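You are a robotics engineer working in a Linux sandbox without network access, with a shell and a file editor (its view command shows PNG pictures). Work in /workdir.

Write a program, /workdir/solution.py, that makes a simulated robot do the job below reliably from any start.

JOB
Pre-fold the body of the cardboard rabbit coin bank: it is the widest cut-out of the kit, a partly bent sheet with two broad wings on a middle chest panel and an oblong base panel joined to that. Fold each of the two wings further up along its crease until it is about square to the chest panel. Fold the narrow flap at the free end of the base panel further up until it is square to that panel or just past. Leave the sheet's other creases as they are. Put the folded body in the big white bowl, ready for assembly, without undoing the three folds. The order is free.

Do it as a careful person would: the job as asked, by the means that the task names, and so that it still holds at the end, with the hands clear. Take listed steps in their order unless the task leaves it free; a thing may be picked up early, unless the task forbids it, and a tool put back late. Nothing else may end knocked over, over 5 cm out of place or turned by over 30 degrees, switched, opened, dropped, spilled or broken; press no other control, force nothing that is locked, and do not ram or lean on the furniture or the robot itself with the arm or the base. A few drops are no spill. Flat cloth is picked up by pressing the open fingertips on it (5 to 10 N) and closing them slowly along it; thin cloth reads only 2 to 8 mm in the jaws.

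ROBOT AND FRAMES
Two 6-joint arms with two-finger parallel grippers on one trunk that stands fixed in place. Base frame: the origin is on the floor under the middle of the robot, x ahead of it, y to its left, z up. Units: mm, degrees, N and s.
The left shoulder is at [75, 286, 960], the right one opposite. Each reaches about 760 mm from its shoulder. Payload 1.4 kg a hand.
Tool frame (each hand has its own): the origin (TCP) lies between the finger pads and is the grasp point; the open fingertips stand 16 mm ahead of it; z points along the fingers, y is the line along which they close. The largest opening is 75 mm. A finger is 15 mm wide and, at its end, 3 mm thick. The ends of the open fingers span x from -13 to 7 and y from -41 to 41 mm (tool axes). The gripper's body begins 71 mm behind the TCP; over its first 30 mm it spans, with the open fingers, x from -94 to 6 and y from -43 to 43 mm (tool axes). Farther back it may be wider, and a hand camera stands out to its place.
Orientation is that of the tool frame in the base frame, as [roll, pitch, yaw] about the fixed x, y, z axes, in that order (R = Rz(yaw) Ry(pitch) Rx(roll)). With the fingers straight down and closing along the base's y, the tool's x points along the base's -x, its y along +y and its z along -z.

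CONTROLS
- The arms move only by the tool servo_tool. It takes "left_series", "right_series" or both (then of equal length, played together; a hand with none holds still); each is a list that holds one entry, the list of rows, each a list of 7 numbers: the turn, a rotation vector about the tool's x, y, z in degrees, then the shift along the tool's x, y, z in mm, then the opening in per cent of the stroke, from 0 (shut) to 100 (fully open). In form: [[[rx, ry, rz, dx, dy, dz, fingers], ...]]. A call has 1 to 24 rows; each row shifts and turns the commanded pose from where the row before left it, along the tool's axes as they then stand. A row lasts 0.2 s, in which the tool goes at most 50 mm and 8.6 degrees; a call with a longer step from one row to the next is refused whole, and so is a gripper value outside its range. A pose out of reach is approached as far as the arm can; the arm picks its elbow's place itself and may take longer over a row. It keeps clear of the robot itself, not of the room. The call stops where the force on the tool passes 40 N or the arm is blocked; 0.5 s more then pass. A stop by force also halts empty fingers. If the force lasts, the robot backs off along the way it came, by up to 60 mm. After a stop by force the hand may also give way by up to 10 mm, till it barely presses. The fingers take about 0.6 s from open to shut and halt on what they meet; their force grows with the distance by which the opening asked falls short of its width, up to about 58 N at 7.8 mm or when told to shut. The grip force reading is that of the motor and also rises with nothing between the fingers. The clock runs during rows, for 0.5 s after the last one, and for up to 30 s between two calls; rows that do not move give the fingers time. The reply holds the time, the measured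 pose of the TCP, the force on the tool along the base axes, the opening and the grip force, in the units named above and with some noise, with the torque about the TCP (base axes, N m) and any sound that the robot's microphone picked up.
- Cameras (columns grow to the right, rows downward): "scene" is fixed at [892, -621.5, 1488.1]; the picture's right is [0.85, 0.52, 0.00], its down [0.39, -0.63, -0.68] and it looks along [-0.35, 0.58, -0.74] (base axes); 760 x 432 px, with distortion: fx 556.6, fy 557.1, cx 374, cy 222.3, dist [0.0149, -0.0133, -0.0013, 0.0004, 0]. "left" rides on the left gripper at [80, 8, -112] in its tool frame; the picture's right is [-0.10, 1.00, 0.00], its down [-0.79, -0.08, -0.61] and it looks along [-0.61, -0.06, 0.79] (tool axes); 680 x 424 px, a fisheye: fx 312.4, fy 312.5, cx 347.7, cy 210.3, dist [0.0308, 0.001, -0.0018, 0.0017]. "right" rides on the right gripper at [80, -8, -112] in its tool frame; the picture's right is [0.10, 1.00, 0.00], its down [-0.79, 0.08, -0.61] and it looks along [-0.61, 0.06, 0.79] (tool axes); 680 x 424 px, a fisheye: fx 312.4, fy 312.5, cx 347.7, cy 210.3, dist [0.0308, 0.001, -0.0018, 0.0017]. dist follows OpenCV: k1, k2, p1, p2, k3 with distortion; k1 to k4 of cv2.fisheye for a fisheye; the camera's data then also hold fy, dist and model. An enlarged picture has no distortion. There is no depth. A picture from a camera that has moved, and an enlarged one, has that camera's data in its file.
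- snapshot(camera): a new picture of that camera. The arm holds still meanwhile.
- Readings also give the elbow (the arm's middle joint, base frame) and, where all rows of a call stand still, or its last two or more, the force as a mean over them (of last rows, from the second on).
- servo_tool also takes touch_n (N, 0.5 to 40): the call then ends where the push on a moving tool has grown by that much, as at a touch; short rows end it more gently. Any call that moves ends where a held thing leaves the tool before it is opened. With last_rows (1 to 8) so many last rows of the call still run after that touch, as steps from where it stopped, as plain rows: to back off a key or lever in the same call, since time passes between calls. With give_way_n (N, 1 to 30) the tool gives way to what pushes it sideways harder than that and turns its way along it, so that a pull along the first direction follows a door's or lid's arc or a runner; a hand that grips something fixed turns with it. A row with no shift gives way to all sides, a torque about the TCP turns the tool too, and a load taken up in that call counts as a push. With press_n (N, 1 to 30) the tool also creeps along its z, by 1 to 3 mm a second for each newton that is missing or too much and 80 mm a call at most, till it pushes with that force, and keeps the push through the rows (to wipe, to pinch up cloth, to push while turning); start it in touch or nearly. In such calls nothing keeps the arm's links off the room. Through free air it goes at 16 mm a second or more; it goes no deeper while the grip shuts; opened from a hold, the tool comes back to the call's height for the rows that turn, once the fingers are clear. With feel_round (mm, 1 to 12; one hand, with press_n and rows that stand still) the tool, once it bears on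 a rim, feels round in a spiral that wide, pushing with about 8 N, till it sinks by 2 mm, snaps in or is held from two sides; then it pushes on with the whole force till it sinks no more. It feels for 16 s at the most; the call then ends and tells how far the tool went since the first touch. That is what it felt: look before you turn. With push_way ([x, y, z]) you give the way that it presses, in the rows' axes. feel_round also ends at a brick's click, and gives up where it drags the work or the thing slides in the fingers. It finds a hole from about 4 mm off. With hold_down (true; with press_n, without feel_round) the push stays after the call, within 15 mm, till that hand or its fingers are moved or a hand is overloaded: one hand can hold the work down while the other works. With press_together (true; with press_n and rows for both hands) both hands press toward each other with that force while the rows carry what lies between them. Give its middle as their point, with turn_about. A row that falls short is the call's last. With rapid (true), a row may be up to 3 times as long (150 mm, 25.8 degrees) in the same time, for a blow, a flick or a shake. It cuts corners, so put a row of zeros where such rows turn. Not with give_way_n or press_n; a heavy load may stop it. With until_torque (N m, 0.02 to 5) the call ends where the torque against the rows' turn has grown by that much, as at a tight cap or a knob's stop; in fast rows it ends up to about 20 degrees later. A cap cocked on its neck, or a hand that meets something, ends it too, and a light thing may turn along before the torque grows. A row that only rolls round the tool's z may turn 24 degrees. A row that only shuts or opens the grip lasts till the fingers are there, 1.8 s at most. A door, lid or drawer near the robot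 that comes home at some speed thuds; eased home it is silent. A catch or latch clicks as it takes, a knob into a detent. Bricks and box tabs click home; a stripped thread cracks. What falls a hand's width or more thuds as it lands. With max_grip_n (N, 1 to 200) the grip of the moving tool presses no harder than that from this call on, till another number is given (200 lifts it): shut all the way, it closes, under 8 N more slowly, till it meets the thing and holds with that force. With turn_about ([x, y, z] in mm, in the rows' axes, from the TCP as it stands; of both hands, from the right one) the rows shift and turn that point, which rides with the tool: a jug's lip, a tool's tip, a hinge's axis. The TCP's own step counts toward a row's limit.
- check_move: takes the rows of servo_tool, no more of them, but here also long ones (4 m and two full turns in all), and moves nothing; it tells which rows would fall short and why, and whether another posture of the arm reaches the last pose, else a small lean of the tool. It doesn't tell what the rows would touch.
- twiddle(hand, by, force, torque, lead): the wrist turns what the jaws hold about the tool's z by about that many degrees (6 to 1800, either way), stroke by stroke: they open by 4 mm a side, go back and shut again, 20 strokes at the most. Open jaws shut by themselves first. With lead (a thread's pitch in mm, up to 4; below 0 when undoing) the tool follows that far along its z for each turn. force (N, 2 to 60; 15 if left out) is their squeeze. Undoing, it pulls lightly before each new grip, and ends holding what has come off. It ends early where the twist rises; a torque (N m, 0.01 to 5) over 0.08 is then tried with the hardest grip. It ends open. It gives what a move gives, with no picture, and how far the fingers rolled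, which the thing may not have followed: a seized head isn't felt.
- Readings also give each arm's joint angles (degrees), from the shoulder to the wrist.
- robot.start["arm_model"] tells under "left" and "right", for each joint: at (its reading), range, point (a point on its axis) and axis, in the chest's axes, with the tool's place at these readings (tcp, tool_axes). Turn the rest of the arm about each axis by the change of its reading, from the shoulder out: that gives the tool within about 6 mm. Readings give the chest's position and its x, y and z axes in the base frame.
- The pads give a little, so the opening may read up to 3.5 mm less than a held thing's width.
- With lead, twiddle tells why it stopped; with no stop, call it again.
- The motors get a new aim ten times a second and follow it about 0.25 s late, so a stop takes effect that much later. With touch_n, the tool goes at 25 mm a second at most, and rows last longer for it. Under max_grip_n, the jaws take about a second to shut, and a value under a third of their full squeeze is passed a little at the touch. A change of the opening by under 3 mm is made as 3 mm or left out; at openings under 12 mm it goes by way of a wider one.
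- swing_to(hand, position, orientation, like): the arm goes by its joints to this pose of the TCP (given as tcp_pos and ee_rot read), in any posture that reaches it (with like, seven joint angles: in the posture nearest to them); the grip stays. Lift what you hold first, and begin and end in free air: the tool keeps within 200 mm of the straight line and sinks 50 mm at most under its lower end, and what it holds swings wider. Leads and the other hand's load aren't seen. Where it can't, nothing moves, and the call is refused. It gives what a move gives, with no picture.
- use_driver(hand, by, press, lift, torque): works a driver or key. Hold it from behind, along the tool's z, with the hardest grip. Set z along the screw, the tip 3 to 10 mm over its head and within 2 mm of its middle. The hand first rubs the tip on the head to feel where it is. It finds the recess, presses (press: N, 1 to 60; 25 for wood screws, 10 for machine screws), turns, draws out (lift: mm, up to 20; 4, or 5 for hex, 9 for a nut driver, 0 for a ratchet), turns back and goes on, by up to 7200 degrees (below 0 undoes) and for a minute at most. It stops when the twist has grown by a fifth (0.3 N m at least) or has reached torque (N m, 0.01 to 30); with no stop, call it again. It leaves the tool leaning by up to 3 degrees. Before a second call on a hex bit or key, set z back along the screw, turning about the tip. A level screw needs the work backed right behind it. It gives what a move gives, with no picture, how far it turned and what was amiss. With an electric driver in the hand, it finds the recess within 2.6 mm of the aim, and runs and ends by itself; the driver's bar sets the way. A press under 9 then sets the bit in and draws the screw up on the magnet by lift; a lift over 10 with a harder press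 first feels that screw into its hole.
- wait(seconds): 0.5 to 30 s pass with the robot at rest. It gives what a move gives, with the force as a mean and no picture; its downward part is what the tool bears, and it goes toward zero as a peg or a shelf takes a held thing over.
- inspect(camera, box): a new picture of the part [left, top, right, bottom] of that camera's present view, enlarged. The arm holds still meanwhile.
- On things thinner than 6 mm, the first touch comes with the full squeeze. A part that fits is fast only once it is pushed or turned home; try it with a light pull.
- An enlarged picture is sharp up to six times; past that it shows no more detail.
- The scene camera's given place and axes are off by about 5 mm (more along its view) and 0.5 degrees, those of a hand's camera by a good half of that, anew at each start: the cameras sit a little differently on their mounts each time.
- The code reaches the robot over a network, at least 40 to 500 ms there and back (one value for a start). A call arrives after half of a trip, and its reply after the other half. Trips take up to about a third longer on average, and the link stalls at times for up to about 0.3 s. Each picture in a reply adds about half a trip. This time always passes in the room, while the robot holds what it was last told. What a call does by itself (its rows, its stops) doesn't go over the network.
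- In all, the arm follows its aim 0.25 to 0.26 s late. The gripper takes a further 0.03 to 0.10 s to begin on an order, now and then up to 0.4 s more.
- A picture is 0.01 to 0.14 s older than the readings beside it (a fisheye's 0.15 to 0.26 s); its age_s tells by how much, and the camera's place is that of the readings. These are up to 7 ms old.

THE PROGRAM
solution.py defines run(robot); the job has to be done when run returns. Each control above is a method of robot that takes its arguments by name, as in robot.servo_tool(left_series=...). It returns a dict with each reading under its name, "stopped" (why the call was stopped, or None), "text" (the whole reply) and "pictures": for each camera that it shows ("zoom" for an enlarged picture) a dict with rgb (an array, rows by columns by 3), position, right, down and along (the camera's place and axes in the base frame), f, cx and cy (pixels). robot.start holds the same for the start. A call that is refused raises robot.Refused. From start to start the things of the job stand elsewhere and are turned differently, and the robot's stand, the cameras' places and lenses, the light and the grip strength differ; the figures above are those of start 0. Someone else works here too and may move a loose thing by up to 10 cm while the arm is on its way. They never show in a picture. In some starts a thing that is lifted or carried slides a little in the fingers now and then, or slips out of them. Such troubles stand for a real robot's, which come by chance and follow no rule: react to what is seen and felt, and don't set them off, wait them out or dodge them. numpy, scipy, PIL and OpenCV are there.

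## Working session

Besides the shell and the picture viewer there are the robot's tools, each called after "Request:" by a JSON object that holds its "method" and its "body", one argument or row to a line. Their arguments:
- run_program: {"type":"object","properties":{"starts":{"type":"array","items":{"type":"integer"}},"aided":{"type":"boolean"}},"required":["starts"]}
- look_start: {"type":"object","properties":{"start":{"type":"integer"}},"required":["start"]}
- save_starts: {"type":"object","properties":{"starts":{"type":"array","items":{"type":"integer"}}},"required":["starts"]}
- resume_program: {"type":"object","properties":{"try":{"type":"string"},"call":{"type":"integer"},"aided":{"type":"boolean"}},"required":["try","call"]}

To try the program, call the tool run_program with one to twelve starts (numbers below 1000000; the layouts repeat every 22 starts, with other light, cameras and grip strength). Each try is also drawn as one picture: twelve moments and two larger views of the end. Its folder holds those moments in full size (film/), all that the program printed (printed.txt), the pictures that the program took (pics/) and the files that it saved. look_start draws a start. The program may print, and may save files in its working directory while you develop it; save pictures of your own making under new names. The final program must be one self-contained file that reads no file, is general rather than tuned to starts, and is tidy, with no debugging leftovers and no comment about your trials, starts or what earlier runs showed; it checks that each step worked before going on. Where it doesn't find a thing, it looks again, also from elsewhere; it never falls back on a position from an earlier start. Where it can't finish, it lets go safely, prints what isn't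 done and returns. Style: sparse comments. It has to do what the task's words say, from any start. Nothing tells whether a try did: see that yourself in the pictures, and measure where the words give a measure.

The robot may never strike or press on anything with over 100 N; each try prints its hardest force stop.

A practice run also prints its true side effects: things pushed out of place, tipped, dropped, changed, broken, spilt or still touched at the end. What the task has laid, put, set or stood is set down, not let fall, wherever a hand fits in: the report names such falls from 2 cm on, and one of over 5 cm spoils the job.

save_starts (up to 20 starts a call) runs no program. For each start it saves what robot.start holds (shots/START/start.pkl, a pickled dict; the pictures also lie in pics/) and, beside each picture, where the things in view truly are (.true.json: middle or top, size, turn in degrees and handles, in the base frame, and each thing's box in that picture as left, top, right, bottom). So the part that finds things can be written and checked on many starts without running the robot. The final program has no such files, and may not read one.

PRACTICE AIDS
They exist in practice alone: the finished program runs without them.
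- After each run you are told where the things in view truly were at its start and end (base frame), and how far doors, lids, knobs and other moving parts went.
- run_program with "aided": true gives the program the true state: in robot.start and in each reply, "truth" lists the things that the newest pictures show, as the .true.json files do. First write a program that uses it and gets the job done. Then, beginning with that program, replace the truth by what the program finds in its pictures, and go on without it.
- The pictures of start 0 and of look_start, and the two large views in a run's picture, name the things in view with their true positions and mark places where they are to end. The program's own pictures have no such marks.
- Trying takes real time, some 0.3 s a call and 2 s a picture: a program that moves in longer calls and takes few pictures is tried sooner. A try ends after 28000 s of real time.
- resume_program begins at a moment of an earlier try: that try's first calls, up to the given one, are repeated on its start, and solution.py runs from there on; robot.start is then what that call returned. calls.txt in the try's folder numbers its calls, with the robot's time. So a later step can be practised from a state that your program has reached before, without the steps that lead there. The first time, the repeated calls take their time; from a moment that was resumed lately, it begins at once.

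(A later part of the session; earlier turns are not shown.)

Request:
{"method": "run_program", "body": {
  "starts": [202,205,206,207],
  "aided": true
}}

```text
start 202: the program ran to its end; ended at 274 s after 144 calls; force stops 0; side effects: none; picture: runs/019_start202/film.png
truly, at the start (base frame, mm): base end flap middle [326.0, 0.0, 772.0], turned to 45.0 degrees (shut 0.0, open 98.0); left side panel middle [413.0, 39.0, 777.0], turned to 44.9 degrees (shut 0.0, open 82.0); right side panel middle [413.0, -39.0, 777.0], turned to 45.0 degrees (shut 0.0, open 82.0); cardboard body sheet middle [353.0, 0.0, 764.0], turned -90.0 degrees; sponge bowl middle [580.0, -100.0, 794.0], turned -90.0 degrees; left rear flap middle [412.0, 63.0, 799.0], turned to -0.0 degrees (shut 0.0, open 94.0); left floor flap middle [384.0, 51.0, 780.0], turned to 3.0 degrees (shut 0.0, open 109.0); right rear flap middle [412.0, -63.0, 799.0], turned to 2.0 degrees (shut 0.0, open 94.0); left base tab middle [355.0, 37.0, 764.0], turned to -0.0 degrees (shut 0.0, open 109.0); right floor flap middle [384.0, -52.0, 780.0], turned to 2.0 degrees (shut 0.0, open 109.0); left top flap middle [437.0, 45.0, 790.0], turned to -0.0 degrees (shut 0.0, open 85.0); right base tab middle [355.0, -37.0, 764.0], turned to 5.0 degrees (shut 0.0, open 109.0); right top flap middle [437.0, -45.0, 790.0], turned to -0.0 degrees (shut 0.0, open 85.0); rump panel middle [450.0, -255.0, 769.0], turned to 33.0 degrees (shut 0.0, open 29.0); chest panel middle [403.0, 0.0, 761.0], turned to 7.9 degrees (shut 0.0, open 99.0); right neck tab middle [441.0, -18.0, 766.0], turned to -0.0 degrees (shut 0.0, open 75.0)
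truly, at the end (base frame, mm): base end flap middle [511.0, -77.0, 852.0], turned to 94.7 degrees (shut 0.0, open 98.0); left side panel middle [580.0, -65.0, 810.0], turned to 88.6 degrees (shut 0.0, open 82.0); right side panel middle [568.0, -113.0, 806.0], turned to 87.5 degrees (shut 0.0, open 82.0); cardboard body sheet middle [522.0, -77.0, 831.0], turned -105.0 degrees; sponge bowl middle [580.0, -100.0, 794.0], turned -90.0 degrees; cardboard offcut middle [441.0, 460.0, 761.0], turned -20.0 degrees; cardboard offcut middle [470.0, 400.0, 761.0], turned -140.0 degrees; cardboard offcut middle [453.0, 330.0, 761.0], turned -70.0 degrees; cardboard tail middle [461.0, -394.0, 761.0], turned -86.0 degrees; cardboard carrot middle [473.0, -427.0, 761.0], turned 114.0 degrees; cardboard offcut middle [488.0, 521.0, 761.0], turned 60.0 degrees; rump panel middle [450.0, -255.0, 769.0], turned to 33.0 degrees (shut 0.0, open 29.0); right shoulder flap middle [512.0, -411.0, 761.0], turned to -0.0 degrees (shut 0.0, open -108.0); right whisker flap middle [540.0, -386.0, 784.0], turned to 76.0 degrees (shut 0.0, open 80.0); right back tab middle [480.0, -283.0, 764.0], turned to 48.0 degrees (shut 0.0, open 85.0); right cheek panel middle [541.0, -350.0, 786.0], turned to 90.0 degrees (shut 0.0, open 90.0)
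truly, parts that move: base end flap turns from 0 (shut) to 98 (open) degrees: 45 at the start, 45 to 99.9 on the way, 94.7 at the end; left side panel turns from 0 (shut) to 82 (open) degrees: 44.9 at the start, 43.7 to 96.7 on the way, 88.6 at the end; right side panel turns from 0 (shut) to 82 (open) degrees: 45 at the start, 44.4 to 94.8 on the way, 87.5 at the end; left rear flap turns from 0 (shut) to 94 (open) degrees: -0 at the start, -0.1 to -0 on the way, -0 at the end; left floor flap turns from 0 (shut) to 109 (open) degrees: 3 at the start, 0.2 to 4.8 on the way, 4.8 at the end; right rear flap turns from 0 (shut) to 94 (open) degrees: 2 at the start, 2 to 2 on the way, 2 at the end; left base tab turns from 0 (shut) to 109 (open) degrees: -0 at the start, -0 to -0 on the way, -0 at the end; right floor flap turns from 0 (shut) to 109 (open) degrees: 2 at the start, -1.2 to 2.5 on the way, 1.1 at the end
DROP 50 0.0 | true [538. -80.  51.] [ 10.3  41.7 -12. ] F94.7 L88.6 R87.5 C8.2 [right neck tab 4.4]
TROUBLE #131 injected slip 
The body is folded and lies in the bowl.
END #144 t 274.1 cpu 34  | true [538. -80.  51.] [ 10.3  41.7 -12. ] F94.7 L88.6 R87.5 C8.2

start 205: the program ran to its end; ended at 406 s after 200 calls; force stops 0; side effects: none; picture: runs/019_start205/film.png
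truly, at the start (base frame, mm): base end flap middle [376.0, -100.0, 772.0], turned to 45.0 degrees (shut 0.0, open 98.0); left side panel middle [463.0, -61.0, 777.0], turned to 44.9 degrees (shut 0.0, open 82.0); right side panel middle [463.0, -139.0, 777.0], turned to 45.0 degrees (shut 0.0, open 82.0); cardboard body sheet middle [403.0, -100.0, 764.0], turned -90.0 degrees; sponge bowl middle [630.0, -200.0, 794.0], turned -90.0 degrees; right rear flap middle [462.0, -163.0, 799.0], turned to 2.0 degrees (shut 0.0, open 94.0); right floor flap middle [434.0, -152.0, 780.0], turned to 2.0 degrees (shut 0.0, open 109.0); right top flap middle [487.0, -145.0, 790.0], turned to -0.0 degrees (shut 0.0, open 85.0); cardboard offcut middle [491.0, 360.0, 761.0], turned -20.0 degrees; cardboard offcut middle [503.0, 230.0, 761.0], turned -70.0 degrees; cardboard offcut middle [520.0, 300.0, 761.0], turned -140.0 degrees; rump panel middle [500.0, -355.0, 769.0], turned to 33.0 degrees (shut 0.0, open 29.0); left base tab middle [405.0, -63.0, 764.0], turned to -0.0 degrees (shut 0.0, open 109.0); chest panel middle [453.0, -100.0, 761.0], turned to 7.9 degrees (shut 0.0, open 99.0); left floor flap middle [434.0, -49.0, 780.0], turned to 3.0 degrees (shut 0.0, open 109.0); right neck tab middle [491.0, -118.0, 766.0], turned to -0.0 degrees (shut 0.0, open 75.0)
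truly, at the end (base frame, mm): base end flap middle [589.0, -227.0, 802.0], turned to 97.2 degrees (shut 0.0, open 98.0); left side panel middle [638.0, -165.0, 822.0], turned to 85.0 degrees (shut 0.0, open 82.0); right side panel middle [665.0, -209.0, 822.0], turned to 85.0 degrees (shut 0.0, open 82.0); cardboard body sheet middle [609.0, -214.0, 796.0], turned -58.0 degrees; sponge bowl middle [630.0, -200.0, 794.0], turned -90.0 degrees; rump panel middle [500.0, -355.0, 769.0], turned to 33.0 degrees (shut 0.0, open 29.0); cardboard tail middle [511.0, -494.0, 761.0], turned -86.0 degrees; right back tab middle [530.0, -383.0, 764.0], turned to 48.0 degrees (shut 0.0, open 85.0); cardboard back strip with ears middle [530.0, -360.0, 761.0], turned -100.0 degrees; cardboard carrot middle [522.0, -528.0, 761.0], turned 114.0 degrees; right head tab middle [562.0, -386.0, 762.0], turned to 12.0 degrees (shut 0.0, open 90.0); right cheek panel middle [591.0, -450.0, 786.0], turned to 90.0 degrees (shut 0.0, open 90.0); ear panel middle [573.0, -368.0, 761.0], turned to -0.0 degrees (shut 0.0, open -33.0); right head flap middle [595.0, -422.0, 784.0], turned to 84.0 degrees (shut 0.0, open 88.0); right shoulder flap middle [562.0, -511.0, 761.0], turned to -0.0 degrees (shut 0.0, open -108.0); left shoulder flap middle [573.0, -479.0, 761.0], turned to 0.0 degrees (shut 0.0, open -108.0)
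truly, parts that move: base end flap turns from 0 (shut) to 98 (open) degrees: 45 at the start, 45 to 104.5 on the way, 97.2 at the end; left side panel turns from 0 (shut) to 82 (open) degrees: 44.9 at the start, 42 to 94.5 on the way, 85 at the end; right side panel turns from 0 (shut) to 82 (open) degrees: 45 at the start, 42.3 to 94.1 on the way, 85 at the end; right rear flap turns from 0 (shut) to 94 (open) degrees: 2 at the start, 2 to 2 on the way, 2 at the end; right floor flap turns from 0 (shut) to 109 (open) degrees: 2 at the start, -0.8 to 2.6 on the way, -0.2 at the end; right top flap turns from 0 (shut) to 85 (open) degrees: -0 at the start, -0.4 to -0 on the way, -0 at the end; rump panel turns from 0 (shut) to 29 (open) degrees: 33 at the start, 33 to 33 on the way, 33 at the end; left base tab turns from 0 (shut) to 109 (open) degrees: -0 at the start, -0 to 1.1 on the way, 0.4 at the end
DROP 40 1.4 | true [ 419. -105.    5.] [  3.1  -1.9 -28.9] F45.0 L42.0 R42.6 C7.1 
TROUBLE #23 injected slip 
DROP -60 0.6 | true [ 673. -244.   68.] [-1.7 -2.7 29.4] F97.0 L90.4 R85.0 C4.1 [right floor flap -0.3]
TROUBLE #154 injected slip 
The body is folded and lies in the bowl.
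END #200 t 405.6 cpu 28  | true [ 630. -201.   35.] [ 1.9 -8.9 31.9] F97.2 L85.0 R85.0 C12.0 [left rear flap 2.9] [right floor flap -0.2]

start 206: the program ran to its end; ended at 246 s after 142 calls; force stops 0; side effects: none; picture: runs/019_start206/film.png
truly, at the start (base frame, mm): base end flap middle [426.0, 0.0, 772.0], turned to 45.0 degrees (shut 0.0, open 98.0); left side panel middle [513.0, 39.0, 777.0], turned to 44.9 degrees (shut 0.0, open 82.0); right side panel middle [513.0, -39.0, 777.0], turned to 45.0 degrees (shut 0.0, open 82.0); cardboard body sheet middle [453.0, 0.0, 764.0], turned -90.0 degrees; sponge bowl middle [680.0, -100.0, 794.0], turned -90.0 degrees; left floor flap middle [484.0, 51.0, 780.0], turned to 3.0 degrees (shut 0.0, open 109.0); left rear flap middle [512.0, 63.0, 799.0], turned to -0.0 degrees (shut 0.0, open 94.0); left base tab middle [455.0, 37.0, 764.0], turned to -0.0 degrees (shut 0.0, open 109.0); right base tab middle [455.0, -37.0, 764.0], turned to 5.0 degrees (shut 0.0, open 109.0); right floor flap middle [484.0, -52.0, 780.0], turned to 2.0 degrees (shut 0.0, open 109.0); right rear flap middle [512.0, -63.0, 799.0], turned to 2.0 degrees (shut 0.0, open 94.0); left top flap middle [537.0, 45.0, 790.0], turned to -0.0 degrees (shut 0.0, open 85.0); chest panel middle [503.0, 0.0, 761.0], turned to 7.9 degrees (shut 0.0, open 99.0); left neck tab middle [541.0, 18.0, 766.0], turned to -0.0 degrees (shut 0.0, open 75.0); cardboard offcut middle [553.0, 330.0, 761.0], turned -70.0 degrees; pencil middle [630.0, 200.0, 764.0], turned 3.0 degrees
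truly, at the end (base frame, mm): base end flap middle [625.0, -83.0, 821.0], turned to 97.2 degrees (shut 0.0, open 98.0); left side panel middle [702.0, -68.0, 824.0], turned to 87.8 degrees (shut 0.0, open 82.0); right side panel middle [697.0, -112.0, 803.0], turned to 85.8 degrees (shut 0.0, open 82.0); cardboard body sheet middle [645.0, -80.0, 808.0], turned -98.0 degrees; sponge bowl middle [680.0, -100.0, 794.0], turned -90.0 degrees; cardboard offcut middle [541.0, 461.0, 761.0], turned -20.0 degrees; cardboard tail middle [562.0, -394.0, 761.0], turned -86.0 degrees; cardboard offcut middle [553.0, 330.0, 761.0], turned -70.0 degrees; cardboard offcut middle [570.0, 400.0, 761.0], turned -140.0 degrees; cardboard carrot middle [573.0, -427.0, 761.0], turned 114.0 degrees; rump panel middle [550.0, -255.0, 769.0], turned to 33.0 degrees (shut 0.0, open 29.0); tail slit lip middle [553.0, -255.0, 767.0], turned to -0.0 degrees (shut 0.0, open 92.0); coin middle [535.0, -600.0, 761.0], turned -90.0 degrees; right back tab middle [580.0, -283.0, 764.0], turned to 48.0 degrees (shut 0.0, open 85.0); cardboard offcut middle [588.0, 521.0, 761.0], turned 60.0 degrees; right shoulder flap middle [613.0, -411.0, 761.0], turned to -0.0 degrees (shut 0.0, open -108.0)
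truly, parts that move: base end flap turns from 0 (shut) to 98 (open) degrees: 45 at the start, 45 to 103 on the way, 97.2 at the end; left side panel turns from 0 (shut) to 82 (open) degrees: 44.9 at the start, 43.7 to 94.7 on the way, 87.8 at the end; right side panel turns from 0 (shut) to 82 (open) degrees: 45 at the start, 43.2 to 95.3 on the way, 85.8 at the end; left floor flap turns from 0 (shut) to 109 (open) degrees: 3 at the start, 0.9 to 4.7 on the way, 4.4 at the end; left rear flap turns from 0 (shut) to 94 (open) degrees: -0 at the start, -0 to -0 on the way, 0 at the end; left base tab turns from 0 (shut) to 109 (open) degrees: -0 at the start, -0 to 0.4 on the way, 0.4 at the end; right base tab turns from 0 (shut) to 109 (open) degrees: 5 at the start, 5 to 5 on the way, 5 at the end; right floor flap turns from 0 (shut) to 109 (open) degrees: 2 at the start, -0.9 to 2.5 on the way, -0.2 at the end
MOVED sheet (30, -20, 0)
MOVED sheet (0, -95, 0)
DROP 20 0.0 | true [668. -78.  38.] [25.4  8.  -5.3] F97.2 L87.8 R85.8 C15.5 [right floor flap -0.2] [left neck tab 4.6]
TROUBLE #129 injected slip 
The body is folded and lies in the bowl.
END #142 t 245.8 cpu 33  | true [668. -78.  38.] [25.4  8.  -5.3] F97.2 L87.8 R85.8 C15.5 [right floor flap -0.2] [left neck tab 4.6]

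start 207: the program ran to its end; ended at 256 s after 143 calls; force stops 0; side effects: none; picture: runs/019_start207/film.png
truly, at the start (base frame, mm): base end flap middle [326.0, 0.0, 772.0], turned to 45.0 degrees (shut 0.0, open 98.0); left side panel middle [413.0, 39.0, 777.0], turned to 44.9 degrees (shut 0.0, open 82.0); right side panel middle [413.0, -39.0, 777.0], turned to 45.0 degrees (shut 0.0, open 82.0); cardboard body sheet middle [353.0, 0.0, 764.0], turned -90.0 degrees; sponge bowl middle [580.0, -100.0, 794.0], turned -90.0 degrees; left rear flap middle [412.0, 63.0, 799.0], turned to -0.0 degrees (shut 0.0, open 94.0); right rear flap middle [412.0, -63.0, 799.0], turned to 2.0 degrees (shut 0.0, open 94.0); left floor flap middle [384.0, 51.0, 780.0], turned to 3.0 degrees (shut 0.0, open 109.0); right floor flap middle [384.0, -52.0, 780.0], turned to 2.0 degrees (shut 0.0, open 109.0); left base tab middle [355.0, 37.0, 764.0], turned to -0.0 degrees (shut 0.0, open 109.0); left top flap middle [437.0, 45.0, 790.0], turned to -0.0 degrees (shut 0.0, open 85.0); right base tab middle [355.0, -37.0, 764.0], turned to 5.0 degrees (shut 0.0, open 109.0); right top flap middle [437.0, -45.0, 790.0], turned to -0.0 degrees (shut 0.0, open 85.0); rump panel middle [450.0, -255.0, 769.0], turned to 33.0 degrees (shut 0.0, open 29.0); chest panel middle [403.0, 0.0, 761.0], turned to 7.9 degrees (shut 0.0, open 99.0); right neck tab middle [441.0, -18.0, 766.0], turned to -0.0 degrees (shut 0.0, open 75.0)
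truly, at the end (base frame, mm): base end flap middle [532.0, -99.0, 801.0], turned to 96.6 degrees (shut 0.0, open 98.0); left side panel middle [606.0, -76.0, 823.0], turned to 88.7 degrees (shut 0.0, open 82.0); right side panel middle [606.0, -125.0, 821.0], turned to 85.6 degrees (shut 0.0, open 82.0); cardboard body sheet middle [556.0, -98.0, 795.0], turned -90.0 degrees; sponge bowl middle [580.0, -100.0, 794.0], turned -90.0 degrees; cardboard tail middle [461.0, -394.0, 761.0], turned -86.0 degrees; cardboard carrot middle [473.0, -427.0, 761.0], turned 114.0 degrees; rump panel middle [450.0, -255.0, 769.0], turned to 33.0 degrees (shut 0.0, open 29.0); right shoulder flap middle [512.0, -411.0, 761.0], turned to -0.0 degrees (shut 0.0, open -108.0); right whisker flap middle [540.0, -386.0, 784.0], turned to 76.0 degrees (shut 0.0, open 80.0); right back tab middle [480.0, -283.0, 764.0], turned to 48.0 degrees (shut 0.0, open 85.0); right cheek panel middle [541.0, -350.0, 786.0], turned to 90.0 degrees (shut 0.0, open 90.0); coin middle [435.0, -600.0, 761.0], turned -90.0 degrees; left shoulder flap middle [523.0, -379.0, 761.0], turned to 0.0 degrees (shut 0.0, open -108.0); nose flap middle [559.0, -400.0, 789.0], turned to 45.0 degrees (shut 0.0, open 60.0); cardboard back strip with ears middle [480.0, -260.0, 761.0], turned -100.0 degrees
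truly, parts that move: base end flap turns from 0 (shut) to 98 (open) degrees: 45 at the start, 45 to 102.1 on the way, 96.6 at the end; left side panel turns from 0 (shut) to 82 (open) degrees: 44.9 at the start, 43.5 to 96.8 on the way, 88.7 at the end; right side panel turns from 0 (shut) to 82 (open) degrees: 45 at the start, 43.4 to 94.7 on the way, 85.6 at the end; left rear flap turns from 0 (shut) to 94 (open) degrees: -0 at the start, -0 to -0 on the way, -0 at the end; right rear flap turns from 0 (shut) to 94 (open) degrees: 2 at the start, 1.1 to 2.1 on the way, 1.2 at the end; left floor flap turns from 0 (shut) to 109 (open) degrees: 3 at the start, 0.7 to 4.8 on the way, 4.8 at the end; right floor flap turns from 0 (shut) to 109 (open) degrees: 2 at the start, -0.9 to 2.6 on the way, -0.2 at the end; left base tab turns from 0 (shut) to 109 (open) degrees: -0 at the start, -0 to 0.5 on the way, 0.3 at the end
MOVED sheet (60, 70, 0)
MOVED sheet (-70, 40, 0)
TROUBLE #55 the body or the bowl lies elsewhere than planned 
MOVED bowl (-30, 80, 0)
The body is folded and lies in the bowl.
END #143 t 255.6 cpu 20  | true [581. -99.  34.] [  2.2 -11.1  -0.8] F96.6 L88.7 R85.6 C12.4 [right top flap 4.4] [right floor flap -0.2]
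```

```bash
cd /workdir/dev; ls -la; cat mk.sh; wc -l p*.py
```

```text
total 216
drwxr-xr-x 3 agent agent  4096 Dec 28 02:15 .
drwxr-xr-x 7 agent agent  4096 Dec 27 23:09 ..
-rw-r--r-- 1 agent agent   690 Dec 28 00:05 b1.py
-rw-r--r-- 1 agent agent   710 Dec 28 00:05 b2.py
-rw-r--r-- 1 agent agent   495 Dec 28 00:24 b3.py
drwxr-xr-x 2 agent agent  4096 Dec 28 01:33 bak
-rw-r--r-- 1 agent agent  1271 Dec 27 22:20 bp.py
-rw-r--r-- 1 agent agent  3892 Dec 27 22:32 bundle.py
-rw-r--r-- 1 agent agent   976 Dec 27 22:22 col.py
-rw-r--r-- 1 agent agent   714 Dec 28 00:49 com.py
-rw-r--r-- 1 agent agent  2155 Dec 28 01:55 dbg.py
-rw-r--r-- 1 agent agent   731 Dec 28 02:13 dist.py
-rw-r--r-- 1 agent agent  1260 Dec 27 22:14 e1.py
-rw-r--r-- 1 agent agent  1575 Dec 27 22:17 e2.py
-rw-r--r-- 1 agent agent  1448 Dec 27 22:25 e3.py
-rw-r--r-- 1 agent agent   729 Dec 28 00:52 e4.py
-rw-r--r-- 1 agent agent  1442 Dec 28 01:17 e5.py
-rw-r--r-- 1 agent agent   355 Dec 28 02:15 ed.py
-rw-r--r-- 1 agent agent  1702 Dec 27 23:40 env.py
-rw-r--r-- 1 agent agent  1684 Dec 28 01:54 ev.py
-rw-r--r-- 1 agent agent  1149 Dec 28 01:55 ev2.py
-rw-r--r-- 1 agent agent  1604 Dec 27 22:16 feas.py
-rw-r--r-- 1 agent agent  1854 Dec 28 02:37 inj.py
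-rw-r--r-- 1 agent agent  1987 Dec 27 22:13 kin.py
-rw-r--r-- 1 agent agent  2497 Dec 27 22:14 lib0.py
-rw-r--r-- 1 agent agent   281 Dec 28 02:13 miss.py
-rwxr-xr-x 1 agent agent   246 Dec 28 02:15 mk.sh
-rw-r--r-- 1 agent agent   697 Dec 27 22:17 mont.py
-rw-r--r-- 1 agent agent  1505 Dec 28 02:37 p0_head.py
-rw-r--r-- 1 agent agent  4978 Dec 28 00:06 p1_kin.py
-rw-r--r-- 1 agent agent   870 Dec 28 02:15 p2_model.py
-rw-r--r-- 1 agent agent 17904 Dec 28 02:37 p3_see.py
-rw-r--r-- 1 agent agent  7973 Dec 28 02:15 p4_arm.py
-rw-r--r-- 1 agent agent  8314 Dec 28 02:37 p5_plan.py
-rw-r--r-- 1 agent agent 20345 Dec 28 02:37 p6_job.py
-rw-r--r-- 1 agent agent   194 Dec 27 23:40 show.py
-rw-r--r-- 1 agent agent  1399 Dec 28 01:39 t.py
-rw-r--r-- 1 agent agent  1718 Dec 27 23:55 t2.py
-rw-r--r-- 1 agent agent   708 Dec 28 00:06 t3.py
-rwxr-xr-x 1 agent agent   252 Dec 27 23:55 tr.sh
-rw-r--r-- 1 agent agent  3587 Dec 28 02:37 trace.py
-rw-r--r-- 1 agent agent  1048 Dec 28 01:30 w1.py
#!/bin/bash
cd /workdir/dev
if [ "$1" = final ]; then cat p[0-9]_*.py > ../solution.py; else cat p[0-9]_*.py dbg.py trace.py "$@" > ../solution.py; fi
python3 -c "import ast;ast.parse(open('/workdir/solution.py').read())" && wc -l ../solution.py
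   60 p0_head.py
  103 p1_kin.py
   18 p2_model.py
  397 p3_see.py
  166 p4_arm.py
  158 p5_plan.py
  461 p6_job.py
 1363 total
```

```bash
cd /workdir/dev; cat p0_head.py p1*.py
```

```text
"""Pre-fold the cardboard rabbit body and put it in the big white bowl."""
import contextlib
import itertools
from collections import Counter, namedtuple

import cv2
import numpy as np
from scipy.ndimage import maximum_filter1d
from scipy.optimize import least_squares
from scipy.spatial.transform import Rotation

X, Y, Z = np.eye(3)
TABLE = 760.0
inv = np.linalg.inv


def unit(v):
    return v / np.linalg.norm(v, axis=-1, keepdims=True)


def rot(axis, degrees):
    turn = np.radians(np.asarray(degrees, float))[..., None] * np.asarray(axis, float)
    return Rotation.from_rotvec(turn.reshape(-1, 3)).as_matrix().reshape(turn.shape[:-1] + (3, 3))


def rotvec(R):
    return np.degrees(Rotation.from_matrix(R).as_rotvec())


def frame(R=np.eye(3), p=(0, 0, 0)):
    R, p = np.asarray(R, float), np.asarray(p, float)
    T = np.zeros(np.broadcast_shapes(R.shape[:-2], p.shape[:-1]) + (4, 4))
    T[..., :3, :3], T[..., :3, 3], T[..., 3, 3] = R, p, 1
    return T


def shift(p):
    return frame(p=p)


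def about(point, axis, degrees):
    R = rot(axis, degrees)
    return frame(R, point - R @ point)


def apply(T, points):
    return points @ np.swapaxes(T[..., :3, :3], -1, -2) + T[..., None, :3, 3]


def angle_about(axis, a, b):
    a = a - np.multiply.outer(a @ axis, axis)
    return np.degrees(np.arctan2(np.cross(a, b) @ axis, (a * b).sum(-1)))


def wrap(degrees):
    return (degrees + 180) % 360 - 180


def ramp(value, low, high):
    return np.clip((value - low) / (high - low), 0, 1)


# ---------------------------------------------------------------- kinematics

BEAM_FRONT, BEAM_TOP = 170, 870


class Kinematics:
    def __init__(self, start, hand):
        model = start['arm_model'][hand]
        chest = frame(np.array(start['chest axes']).T, start['chest position'])
        used = [i for i, a in enumerate(model['axis']) if np.linalg.norm(a) > 0.5]
        self.at, self.range, points, axes = (
            np.array(model[key], float)[used] for key in ('at', 'range', 'point', 'axis'))
        self.points, self.axes = apply(chest, points), unit(axes @ chest[:3, :3].T)
        tool_axes = Rotation.from_matrix(np.array(model['tool_axes']).T).as_matrix()
        self.tool = chest @ frame(tool_axes, model['tcp'])
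        p, a = self.points, self.axes
        self.wrist = p[5] + a[5] * ((p[4] - p[5]) @ a[5])

    def forward(self, q):
        T = np.eye(4)
        for i in range(6):
            T = T @ about(self.points[i], self.axes[i], q[..., i] - self.at[i])
        return T @ self.tool

    def inverse(self, T, bias=0):
        """Joint angles for tool poses, and the degrees to spare at the tightest joint."""
        p, a, n = self.points, self.axes, self.axes[1]
        M = T.reshape(-1, 4, 4) @ inv(self.tool)
        wrist = M[:, :3, :3] @ self.wrist + M[:, :3, 3]
        turn = angle_about(a[0], self.wrist - p[0], wrist - p[0])
        M = about(p[0], a[0], -turn) @ M
        R, wrist = M[:, :3, :3], M[:, :3, :3] @ self.wrist + M[:, :3, 3]
        way = R @ a[5]
        side = np.sign(np.cross(a[4], a[5]) @ n)
        swing = side * np.degrees(np.arcsin(np.clip(way @ n, -1, 1)) - np.arcsin(a[5] @ n))
        pitch = angle_about(n, a[5], way)
        rest = np.swapaxes(rot(n, pitch) @ rot(a[4], swing), 1, 2) @ R
        roll = angle_about(a[5], a[4], rest @ a[4])
        flat = np.eye(3) - np.outer(n, n)
        upper, fore = flat @ (p[2] - p[1]), flat @ (p[3] - p[2])
        reach = (wrist + rot(n, pitch) @ (p[3] - self.wrist) - p[1]) @ flat
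        l1, l2, bent = np.linalg.norm(upper), np.linalg.norm(fore), angle_about(n, upper, fore)
        cosine = ((reach ** 2).sum(1) - l1 ** 2 - l2 ** 2) / (2 * l1 * l2)
        bend = np.degrees(np.arccos(np.clip(cosine, -1, 1)))
        elbow = np.sign(bent) * np.maximum(bend, 15) - bent
        shoulder = angle_about(n, upper + rot(n, elbow) @ fore, reach)
        q = self.at + np.stack([turn, shoulder, elbow, pitch - shoulder - elbow, swing, roll], 1)
        middle = self.range.mean(1)
        q = middle + wrap(q - bias - middle)
        spare = np.minimum(q - self.range[:, 0], self.range[:, 1] - q)
        spare[:, 4] -= 10
        margin = np.minimum(spare.min(1), (bend - 20) / 2 - 100 * np.maximum(cosine - 1, 0))
        return q.reshape(T.shape[:-2] + (6,)), margin.reshape(T.shape[:-2])

    def within_range(self, q):
        return np.clip(q, self.range[:, 0] + 1.5, self.range[:, 1] - 1.5)


def gripper_parts(opening):
    """Convex pieces of the gripper in the tool frame: four for the fingers, then the body."""
    sections = [(16, -5, 3.3), (-18, -31, 9.5), (-57, -70, 26)]
    parts = []
    for side in (1, -1):
        rings = [[(x, side * (opening / 2 + y), z) for x in (6, back) for y in (0, thick)]
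                 for z, back, thick in sections]
        parts += [rings[0] + rings[1], rings[1] + rings[2]]
    half = max(50, opening / 2 + 26)
    parts.append(list(itertools.product((-94, 8), (-half, half), (-57, -90))))
    return np.array(parts, float)


def hand_points(opening):
    camera = list(itertools.product((62, 98), (-22, 22), (-128, -96)))
    wrist = list(itertools.product((-95, 0), (-45, 45), (-150, -220)))
    parts = gripper_parts(opening)
    return np.vstack([*parts, *(parts[:4, :4] + parts[:4, 4:]) / 2, camera, wrist])


def hand_clearance(points, opening):
    """Rough distance of points, given in the tool frame, from the gripper and its camera."""
    x, y, z = points.T
    depths = (-71, -57, -18, 16)
    back = np.interp(z, depths, (-94, -70, -31, -5))
    half = opening / 2 + np.interp(z, depths, (38, 26, 9.5, 3.3))
    gripper = np.max([x - 6, back - x, np.abs(y) - half, z - 16], 0)
    camera = np.max([x - 98, -x, np.abs(y) - 22, z + 90], 0)
    return np.minimum(gripper, camera).min()


def beam_clearance(points):
    """Distance of points from the beam that carries the arms."""
    return np.maximum(points[..., 0] - BEAM_FRONT, points[..., 2] - BEAM_TOP)


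def fingertip_outline(opening):
    """Points and tangents on the fingers' edges that the hand camera sees against the background."""
    lines = [((5.5, 3.7, 13), (5.5, 8.4, -13), 26), ((5.5, 0.5, 16), (5.5, 2.8, 16), 6),
             ((4.5, 0, 15), (-4, 0, 15), 10), ((-6.6, 0, 13), (-24.3, 0, -10), 18)]
    points = np.vstack([np.linspace(*line) for line in lines]) + Y * opening / 2
    tangents = np.vstack([[unit(np.subtract(b, a))] * n for a, b, n in lines])
    return [np.vstack([p, p * (1, -1, 1)]) for p in (points, tangents)]
```

```bash
cd /workdir/dev; cat p2*.py p3*.py
```

```text
# ---------------------------------------------------------------- the sheet

# Sheet frame: origin in the middle of the crease between chest and base, x to the neck, z up.
CHEST, BASE, FLAP, LEFT, RIGHT = range(5)
NAMES = {FLAP: 'end flap', LEFT: 'left wing', RIGHT: 'right wing'}
THICKNESS = 1.7
RESTING = TABLE + THICKNESS / 2
BASE_LENGTH = 49.5
WING_ROOT, WING_SLANT = 33.1, 17.5
HALF_CHEST = [(0, 33.1), (54.3, 16.3), (56.1, 9.3), (57, 0)]
HALF_BASE = [(0, 32.9), (-17.2, 33.4), (-17.9, 39), (-20.3, 42.2), (-23.6, 43), (-26.4, 41.5),
             (-28.5, 38.4), (-29.4, 33.8), (-49.5, 34.1)]
HALF_FLAP = [(0, 34), (-0.9, 33.7), (-11.7, 13.8)]
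WING = [(1.9, 0), (-6.7, 11.1), (-2.7, 44.4), (9.1, 53.3), (20.3, 61.4), (29.4, 59.6), (37.4, 47.8),
        (51.1, 49.4), (61.4, 41.5), (67.2, 23.7), (62.9, 13.4), (71, 8.1), (67.3, 0.4), (58.9, 2.9),
        (57, 0)]


def mirrored(half):
    return half + [(x, -y) for x, y in half[::-1] if y]


def flat(outline):
    return np.c_[np.array(outline, float), np.zeros(len(outline))]


OUTLINES = [flat(o) for o in (mirrored(HALF_CHEST), mirrored(HALF_BASE), mirrored(HALF_FLAP),
                              WING, [(x, -y) for x, y in WING])]
CREASE_AXIS = {BASE: Y, FLAP: Y, LEFT: X, RIGHT: -X}
SHEET_MIDDLE = np.array([5.0, 0, 12])
CARRIES = {BASE: (BASE, FLAP), FLAP: (FLAP,), LEFT: (LEFT,), RIGHT: (RIGHT,)}


def edge_samples(step):
    panel, point, tangent = [], [], []
    for i, outline in enumerate(OUTLINES):
        for a, b in zip(outline, np.roll(outline, -1, 0)):
            n = max(1, round(np.linalg.norm(b - a) / step))
            panel += [i] * n
            point += [a + (b - a) * (k + 0.5) / n for k in range(n)]
            tangent += [unit(b - a)] * n
    return np.array(panel), np.array(point), np.array(tangent)


EDGE_PANEL, EDGE_POINT, EDGE_TANGENT = edge_samples(2.0)


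class Sheet:
    """Pose of the chest panel, and each panel's crease angle with its uncertainty."""

    def __init__(self, pose, angles=(0, 8, 45, 45, 45), doubt=(1, 3, 10, 10, 10)):
        self.pose, self.angles, self.doubt = pose, np.array(angles, float), np.array(doubt, float)

    def at(self, pose):
        return Sheet(pose, self.angles, self.doubt)

    def placed(self, panel, pose):
        return self.at(pose @ inv(self.panels()[panel]) @ self.pose)

    def bent(self, panel, angle, doubt=None):
        other = self.at(self.pose)
        other.angles[panel] = angle
        other.doubt[panel] = doubt or other.doubt[panel]
        return other

    def panels(self):
        turn = {i: frame(rot(axis, self.angles[i])) for i, axis in CREASE_AXIS.items()}
        return self.pose @ np.array([
            np.eye(4), turn[BASE], turn[BASE] @ shift(-BASE_LENGTH * X) @ turn[FLAP],
            frame(rot(Z, -WING_SLANT), WING_ROOT * Y) @ turn[LEFT],
            frame(rot(Z, WING_SLANT), -WING_ROOT * Y) @ turn[RIGHT]])

    def edges(self):
        T = self.panels()[EDGE_PANEL]
        return (apply(T, EDGE_POINT[:, None])[:, 0],
                np.einsum('nij,nj->ni', T[:, :3, :3], EDGE_TANGENT), T[:, :3, 2])

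    def faces(self):
        lift = Z * THICKNESS / 2
        return [(apply(T, o + lift), apply(T, o - lift)) for T, o in zip(self.panels(), OUTLINES)]

    def points(self):
        return self.edges()[0][::3]

    def middle(self):
        return self.pose[:3, :3] @ SHEET_MIDDLE + self.pose[:3, 3]

    def lies_flat(self):
        return self.pose[2, 2] > 0.985 and self.pose[2, 3] < RESTING + 15

    def shade(self, view):
        return view.card

    def contrast(self, view):
        return view.card, view.unclear

    def draw(self, to_pixels, shape):
        mask = np.zeros(shape, np.uint8)
        for top, bottom in self.faces():
            top, bottom = subpixels(to_pixels(top)), subpixels(to_pixels(bottom))
            sides = np.stack([top, np.roll(top, 1, 0), np.roll(bottom, 1, 0), bottom], 1)
            for polygon in (top, bottom, *sides):
                cv2.fillPoly(mask, [polygon], 1, shift=4)
        return mask

    def contour(self, view):
        """Edge points on the silhouette, their outward normals in the picture, and their panels."""
        points, tangents, normals = self.edges()
        mask = self.draw(view.project, view.shape)
        uv = view.project(points)
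        way = view.project(points + tangents) - uv
        long_enough = np.linalg.norm(way, axis=1) > 0.25 * view.scale(self.middle())
        out = unit(way)[:, ::-1] * (1, -1)
        lift = normals * THICKNESS / 2
        found = []
        for n in (out, -out):
            outer = points + lift * np.sign(((view.project(points + lift) - uv) * n).sum(1))[:, None]
            probes = view.project(outer)[:, None] + n[:, None] * np.array([1.8, 3])[:, None]
            keep = long_enough & (sample(mask, probes, cv2.INTER_NEAREST, 1).max(1) == 0)
            found.append((outer[keep], n[keep], EDGE_PANEL[keep]))
        return [np.concatenate(part) for part in zip(*found)]

    def bending(self, points, panel):
        """How the points move for one degree at each crease."""
        panels = self.panels()
        moves = np.zeros((len(points), 3, 5))
        for i, axis in CREASE_AXIS.items():
            on = np.isin(panel, CARRIES[i])
            moves[on, :, i] = np.cross(panels[i, :3, :3] @ axis, points[on] - panels[i, :3, 3])
        return np.radians(moves)


# ---------------------------------------------------------------- the bowl

BOWL_RADIUS, BOWL_HEIGHT = 74.3, 68.0
BOWL_OUTSIDE = np.array([(33, 4), (42, 12), (50, 20), (56, 25), (61, 30), (64.3, 35), (67, 40), (69.2, 45),
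                         (71, 50), (72.2, 54), (73, 58), (73.5, 61), (73.9, 64), (BOWL_RADIUS, 66.5)])
BOWL_INSIDE = np.array([(0, 8), (30, 8), (46, 18), (57, 31), (65, 46), (71, BOWL_HEIGHT)])
RING = rot(Z, np.arange(0, 360, 1.5)) @ X


class Bowl:
    def __init__(self, pose):
        self.pose, self.angles, self.doubt = pose, np.zeros(0), np.zeros(0)

    def at(self, pose):
        return Bowl(pose)

    def upright(self, foot=None):
        x, y, z = self.middle()
        return Bowl(shift((x, y, foot or z - BOWL_HEIGHT)))

    def points(self):
        return apply(self.pose, np.vstack([RING * r + Z * z for r, z in BOWL_OUTSIDE]))

    def middle(self):
        return self.pose[:3, 2] * BOWL_HEIGHT + self.pose[:3, 3]

    def shade(self, view):
        return view.white

    def contrast(self, view):
        return view.light, view.hidden

    def draw(self, to_pixels, shape):
        hull = cv2.convexHull(subpixels(to_pixels(self.points())))
        return cv2.fillPoly(np.zeros(shape, np.uint8), [hull], 1, shift=4)

    def near_wall(self, view):
        """Mask of the wall's part that the camera sees from outside."""
        rings = self.points().reshape(-1, len(RING), 3)[:, ::5]
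        facing = (unit(view.origin - rings[-1]) * (RING[::5] - 0.15 * Z)).sum(1) > 0
        uv, mask = subpixels(view.project(rings)), np.zeros(view.shape, np.uint8)
        for i in np.flatnonzero(facing):
            cv2.fillPoly(mask, [np.vstack([uv[:, i], uv[::-1, i - 1]])], 1, shift=4)
        return mask

    def contour(self, view):
        points = self.points()
        hull = cv2.convexHull(view.project(points).astype(np.float32), returnPoints=False)[:, 0]
        loop = points[np.r_[hull, hull[0]]]
        run = np.r_[0, np.linalg.norm(np.diff(view.project(loop), axis=0), axis=1).cumsum()]
        steps = np.arange(0, run[-1], max(2 * view.scale(self.middle()), run[-1] / 500))
        points = np.column_stack([np.interp(steps, run, coordinate) for coordinate in loop.T])
        uv = view.project(points)
        way = np.roll(uv, -1, 0) - np.roll(uv, 1, 0)
        return points, unit(way)[:, ::-1] * (1, -1), np.zeros(len(points))

    def bending(self, points, panel):
        return np.zeros((len(points), 3, 0))

    def polar(self, points):
        p = points - self.pose[:3, 3]
        return np.linalg.norm(p[..., :2], axis=-1), p[..., 2]

    def surrounds(self, thing):
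        return self.polar(thing.middle())[0] < BOWL_RADIUS

    def contains(self, sheet):
        r, z = self.polar(np.array([sheet.middle(), apply(sheet.panels()[BASE], OUTLINES[BASE]).mean(0)]))
        return r.max() < BOWL_RADIUS - 5 and z.max() < BOWL_HEIGHT

    def clearance(self, points):
        """Rough distance of points from the bowl's wall."""
        r, z = self.polar(points)
        wall = np.interp(z, BOWL_OUTSIDE[:, 1], BOWL_OUTSIDE[:, 0]) - 2
        return np.hypot(0.8 * (r - wall), np.maximum(z - BOWL_HEIGHT, 0)) - 2

    def headroom(self, points):
        """How far points could sink before they meet the bowl."""
        r, z = self.polar(points)
        return (z - np.interp(r, *BOWL_INSIDE.T)).min(-1)


# ---------------------------------------------------------------- seeing

def sample(image, uv, method=cv2.INTER_LINEAR, outside=0):
    return cv2.remap(image, uv.astype(np.float32), None, method, borderValue=outside)


def subpixels(uv):
    return np.round(np.clip(uv, -3000, 3000) * 16).astype(np.int32)


def chroma(rgb):
    logs = np.log(rgb + 4)
    return logs[..., [0, 2]] - logs[..., 1:2]


def table_tint(picture):
    """Chroma of the green table top in this camera's colours."""
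    rgb = cv2.blur(picture['rgb'].astype(np.float32), (7, 7))[::4, ::4].reshape(-1, 3)
    tints = chroma(rgb[rgb[:, 1] > 55])
    green = tints @ (-3, -1)
    tint = np.median(tints[green > np.percentile(green, 75)], 0)
    for _ in range(5):
        tint = np.median(tints[np.linalg.norm(tints - tint, axis=1) < 0.04], 0)
    return tint


def camera_pose(picture):
    axes = np.array([picture[key] for key in ('right', 'down', 'along')]).T
    return frame(Rotation.from_matrix(axes).as_matrix(), picture['position'])


class Camera:
    def __init__(self, picture, pose):
        self.origin, self.axes = pose[:3, 3], pose[:3, :3]
        self.focal = np.array([picture['f'], picture.get('fy', picture['f'])], float)
        self.centre = np.array([picture['cx'], picture['cy']], float)
        self.lens, self.dist = picture.get('model'), picture.get('dist')
        self.shape = picture['rgb'].shape[:2]

    def project(self, points):
        p = (points - self.origin) @ self.axes
        if self.lens == 'fisheye':
            r = np.maximum(np.linalg.norm(p[..., :2], axis=-1, keepdims=True), 1e-9)
            t = np.arctan2(r, p[..., 2:])
            xy = p[..., :2] / r * t * np.polyval([*self.dist[::-1], 1], np.minimum(t, 1.5) ** 2)
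        else:
            xy = p[..., :2] / np.maximum(p[..., 2:], 1e-3)
            if self.lens:
                r2 = np.minimum((xy ** 2).sum(-1, keepdims=True), 1)
                xy = xy * (1 + self.dist[0] * r2 + self.dist[1] * r2 ** 2)
        return self.centre + self.focal * xy

    def scale(self, point):
        return self.focal[0] / np.linalg.norm(point - self.origin)

    def box(self, thing, margin):
        uv, size = self.project(thing.points()), np.array(self.shape[::-1])
        margin *= self.scale(thing.middle())
        low = np.clip(uv.min(0) - margin, 0, size - 60)
        return [int(v) for v in (*low, *np.clip(uv.max(0) + margin, low + 60, size))]


class View(Camera):
    """A picture, sorted by colour into card, white ware, table and what the robot hides."""

    def __init__(self, picture, pose, tint, blockers=()):
        super().__init__(picture, pose)
        self.rgb = picture['rgb'].astype(np.float32)
        fine, soft = cv2.GaussianBlur(self.rgb, (0, 0), 0.7), cv2.GaussianBlur(self.rgb, (0, 0), 2)
        red, blue = np.moveaxis(chroma(fine) - tint, 2, 0)
        glare = ramp(fine[..., 0], 225, 245) * ramp(fine[..., 1] - fine[..., 2], 28, 42)
        self.card = np.maximum(ramp(red - blue, 0.09, 0.25), glare).astype(np.float32)
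        blocked = np.zeros(self.shape, np.uint8)
        for points in blockers:
            hull = cv2.convexHull(subpixels(self.project(points)))
            cv2.fillPoly(blocked, [hull], 1, shift=4)
            cv2.polylines(blocked, [hull], True, 1, int(self.focal[0] / 60), shift=4)
        off, light = chroma(soft) - tint, soft[..., 1]
        green = (np.abs(off).max(2) < 0.07) & (off[..., 0] < 0.035) & (blocked == 0) & (light > 25)
        level = np.median(light[green]) if green.mean() > 0.02 else 110
        self.table = (green & (light < 1.5 * level)).astype(np.float32)
        neutral = ramp(off.sum(2), 0.04, 0.08)
        bright = ramp(fine[..., 2] * np.exp(-tint[1]) / level + 0.45 * neutral, 1.35, 1.6)
        self.white = (bright * (1 - self.card)).astype(np.float32)
        grey = (neutral > 0.9) & (light < level) & (self.card < 0.5)
        self.hidden = (grey | (light < 8) | (blocked > 0)).astype(np.float32)
        self.unclear = np.maximum(self.hidden, light < 0.33 * level)
        self.light = np.log(fine[..., 2] + 10) / 0.3

    def hide(self, mask):
        mask = cv2.dilate(mask, np.ones((7, 7)))
        self.hidden, self.unclear = np.maximum(self.hidden, mask), np.maximum(self.unclear, mask)

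    def find_edges(self, image, unclear, uv, normals, reach):
        """Offsets along the normals to where `image` drops by about 1; NaN where it doesn't."""
        step = max(0.5, reach / 30)
        side = int(np.ceil(max(2.0, reach / 6) / step))
        count = int(reach / step) + side
        offsets = np.arange(-count, count + 1) * step
        lines = uv[:, None] + normals[:, None] * offsets[:, None]
        total, blind = (np.cumsum(np.pad(values, ((0, 0), (1, 0))), 1) for values in
                        (sample(image, lines), sample(self.hidden, lines, outside=1)))
        at = np.arange(side, 2 * count - side + 2)
        drop = (2 * total[:, at] - total[:, at - side] - total[:, at + side]) / side
        drop[drop < maximum_filter1d(drop, 2 * side + 1)] = 0
        drop[blind[:, at + side] - blind[:, at] > 0.6 * side] = 0
        edges = (at - count - 0.5) * step
        best = np.argmax(np.minimum(drop, 1.5) - 0.3 * np.abs(edges) / reach, 1)
        seen = sample(unclear, lines[:, count - side:count + 2 * side], outside=1).mean(1) < 0.35
        return np.where(drop[np.arange(len(uv)), best] > 0.45, edges[best], np.nan), seen


def fit(view, thing, slack, reaches):
    """Fit a thing's silhouette to the picture.

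    `slack` is the doubt in its pose: mm along the table, mm in height, degrees of tilt and of turn.
    Returns the fitted thing, the share of its visible outline that matches, and that length in mm.
    """
    start, pivot = thing, thing.middle()
    stiffness = 1 / np.r_[np.array(slack)[[0, 0, 1, 2, 2, 3]], thing.doubt, 0.15] ** 2
    x = np.zeros(len(stiffness))
    for reach in reaches:
        for _ in range(3):
            points, normals, panel = thing.contour(view)
            if len(points) < 20:
                return start, 0, 0
            uv, scale = view.project(points), view.scale(thing.middle())
            gaps, seen = view.find_edges(*thing.contrast(view), uv, normals, max(3, reach * scale))
            found = np.isfinite(gaps)
            gaps = np.nan_to_num(gaps) / scale - x[-1]
            pull = np.stack([((view.project(points + e) - uv) * normals).sum(1) for e in np.eye(3)], 1) / scale
            J = np.c_[pull, np.radians(np.cross(points - pivot - x[:3], pull)),
                      np.einsum('ni,nij->nj', pull, thing.bending(points, panel)), np.ones(len(pull))]
            noise = max(0.3, 0.5 / scale, reach / 5)
            dx = np.zeros(len(x))
            for width in (3, 1.5, 1, 1):
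                weight = found / (1 + ((gaps - J @ dx) / (width * noise)) ** 2) ** 2 / (2 * noise) ** 2
                H = J.T @ (weight[:, None] * J) + np.diag(stiffness)
                dx = np.linalg.solve(H, J.T @ (weight * gaps) - stiffness * x)
            x += dx
            thing = start.at(shift(x[:3]) @ about(pivot, x[3:6], 1) @ start.pose)
            thing.angles += x[6:-1]
    thing.doubt = np.sqrt(np.diag(inv(H)))[6:-1]
    matched = found & (np.abs(gaps - J @ dx) < 2.5 * noise)
    return thing, matched.sum() / max(1, (seen | matched).sum()), 2.0 * matched.sum()


MAP_STEP, MAP_CORNER, MAP_SHAPE = 2.5, np.array([60.0, -750.0]), (600, 400)


def table_map(view, image, height, outside=0):
    """The picture as seen from above on a level plane; columns run along x, rows along y."""
    rows, columns = np.indices(MAP_SHAPE)
    xy = np.stack([columns, rows], -1) * MAP_STEP + MAP_CORNER
    uv = view.project(np.dstack([xy, np.full(MAP_SHAPE, height)]))
    return sample(image, uv, outside=outside)


def disc(radius):
    n = 2 * int(radius / MAP_STEP) + 1
    return cv2.getStructuringElement(cv2.MORPH_ELLIPSE, (n, n)).astype(np.float32)


def search(view, shapes, radius, spots=6):
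    """Where the silhouette of one of these shapes stands out in the picture, best first."""
    height = shapes[0].middle()[2]
    hidden = table_map(view, view.hidden, height, 1)
    shade = table_map(view, shapes[0].shade(view), height) * (1 - hidden)
    bare = table_map(view, view.table, height)

    def mean(image, size):
        return cv2.filter2D(image, -1, disc(size) / disc(size).sum())

    promise = mean(shade, 0.8 * radius) * mean(bare + 0.3 * hidden, 2 * radius)
    half, play, found = int(2.4 * radius / MAP_STEP), int(0.6 * radius / MAP_STEP), []
    shade, hidden = np.pad(shade, half + play), np.pad(hidden, half + play, constant_values=1)
    for _ in range(spots):
        _, top, _, (column, row) = cv2.minMaxLoc(promise)
        if top < 0.06:
            break
        cv2.circle(promise, (column, row), int(radius / MAP_STEP), 0, -1)
        spot = np.r_[np.array([column, row]) * MAP_STEP + MAP_CORNER, height]
        window = np.s_[row:row + 2 * (half + play) + 1, column:column + 2 * (half + play) + 1]

        def to_map(points, spot=spot):
            rays = points - view.origin
            hits = view.origin + rays * (height - view.origin[2]) / np.minimum(rays[:, 2:], -1)
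            return (hits - spot)[:, :2] / MAP_STEP + half

        for shape in shapes:
            shape = shape.at(shift((spot - shape.middle()) * (1, 1, 0)) @ shape.pose)
            inner = shape.draw(to_map, (2 * half + 1,) * 2).astype(np.float32)
            outer = cv2.dilate(inner, disc(15).astype(np.uint8))
            both, around, unseen = (cv2.matchTemplate(image[window], mask, cv2.TM_CCORR) for image, mask
                                    in ((shade, inner), (shade, outer - inner), (hidden, inner)))
            overlap = both / (inner.sum() - 0.7 * unseen + 1.5 * around + 1)
            _, score, _, offset = cv2.minMaxLoc(overlap)
            found.append((score, shape.at(shift(np.r_[np.subtract(offset, play) * MAP_STEP, 0]) @ shape.pose)))
    return [shape for score, shape in sorted(found, key=lambda f: -f[0]) if score > 0.4]
```

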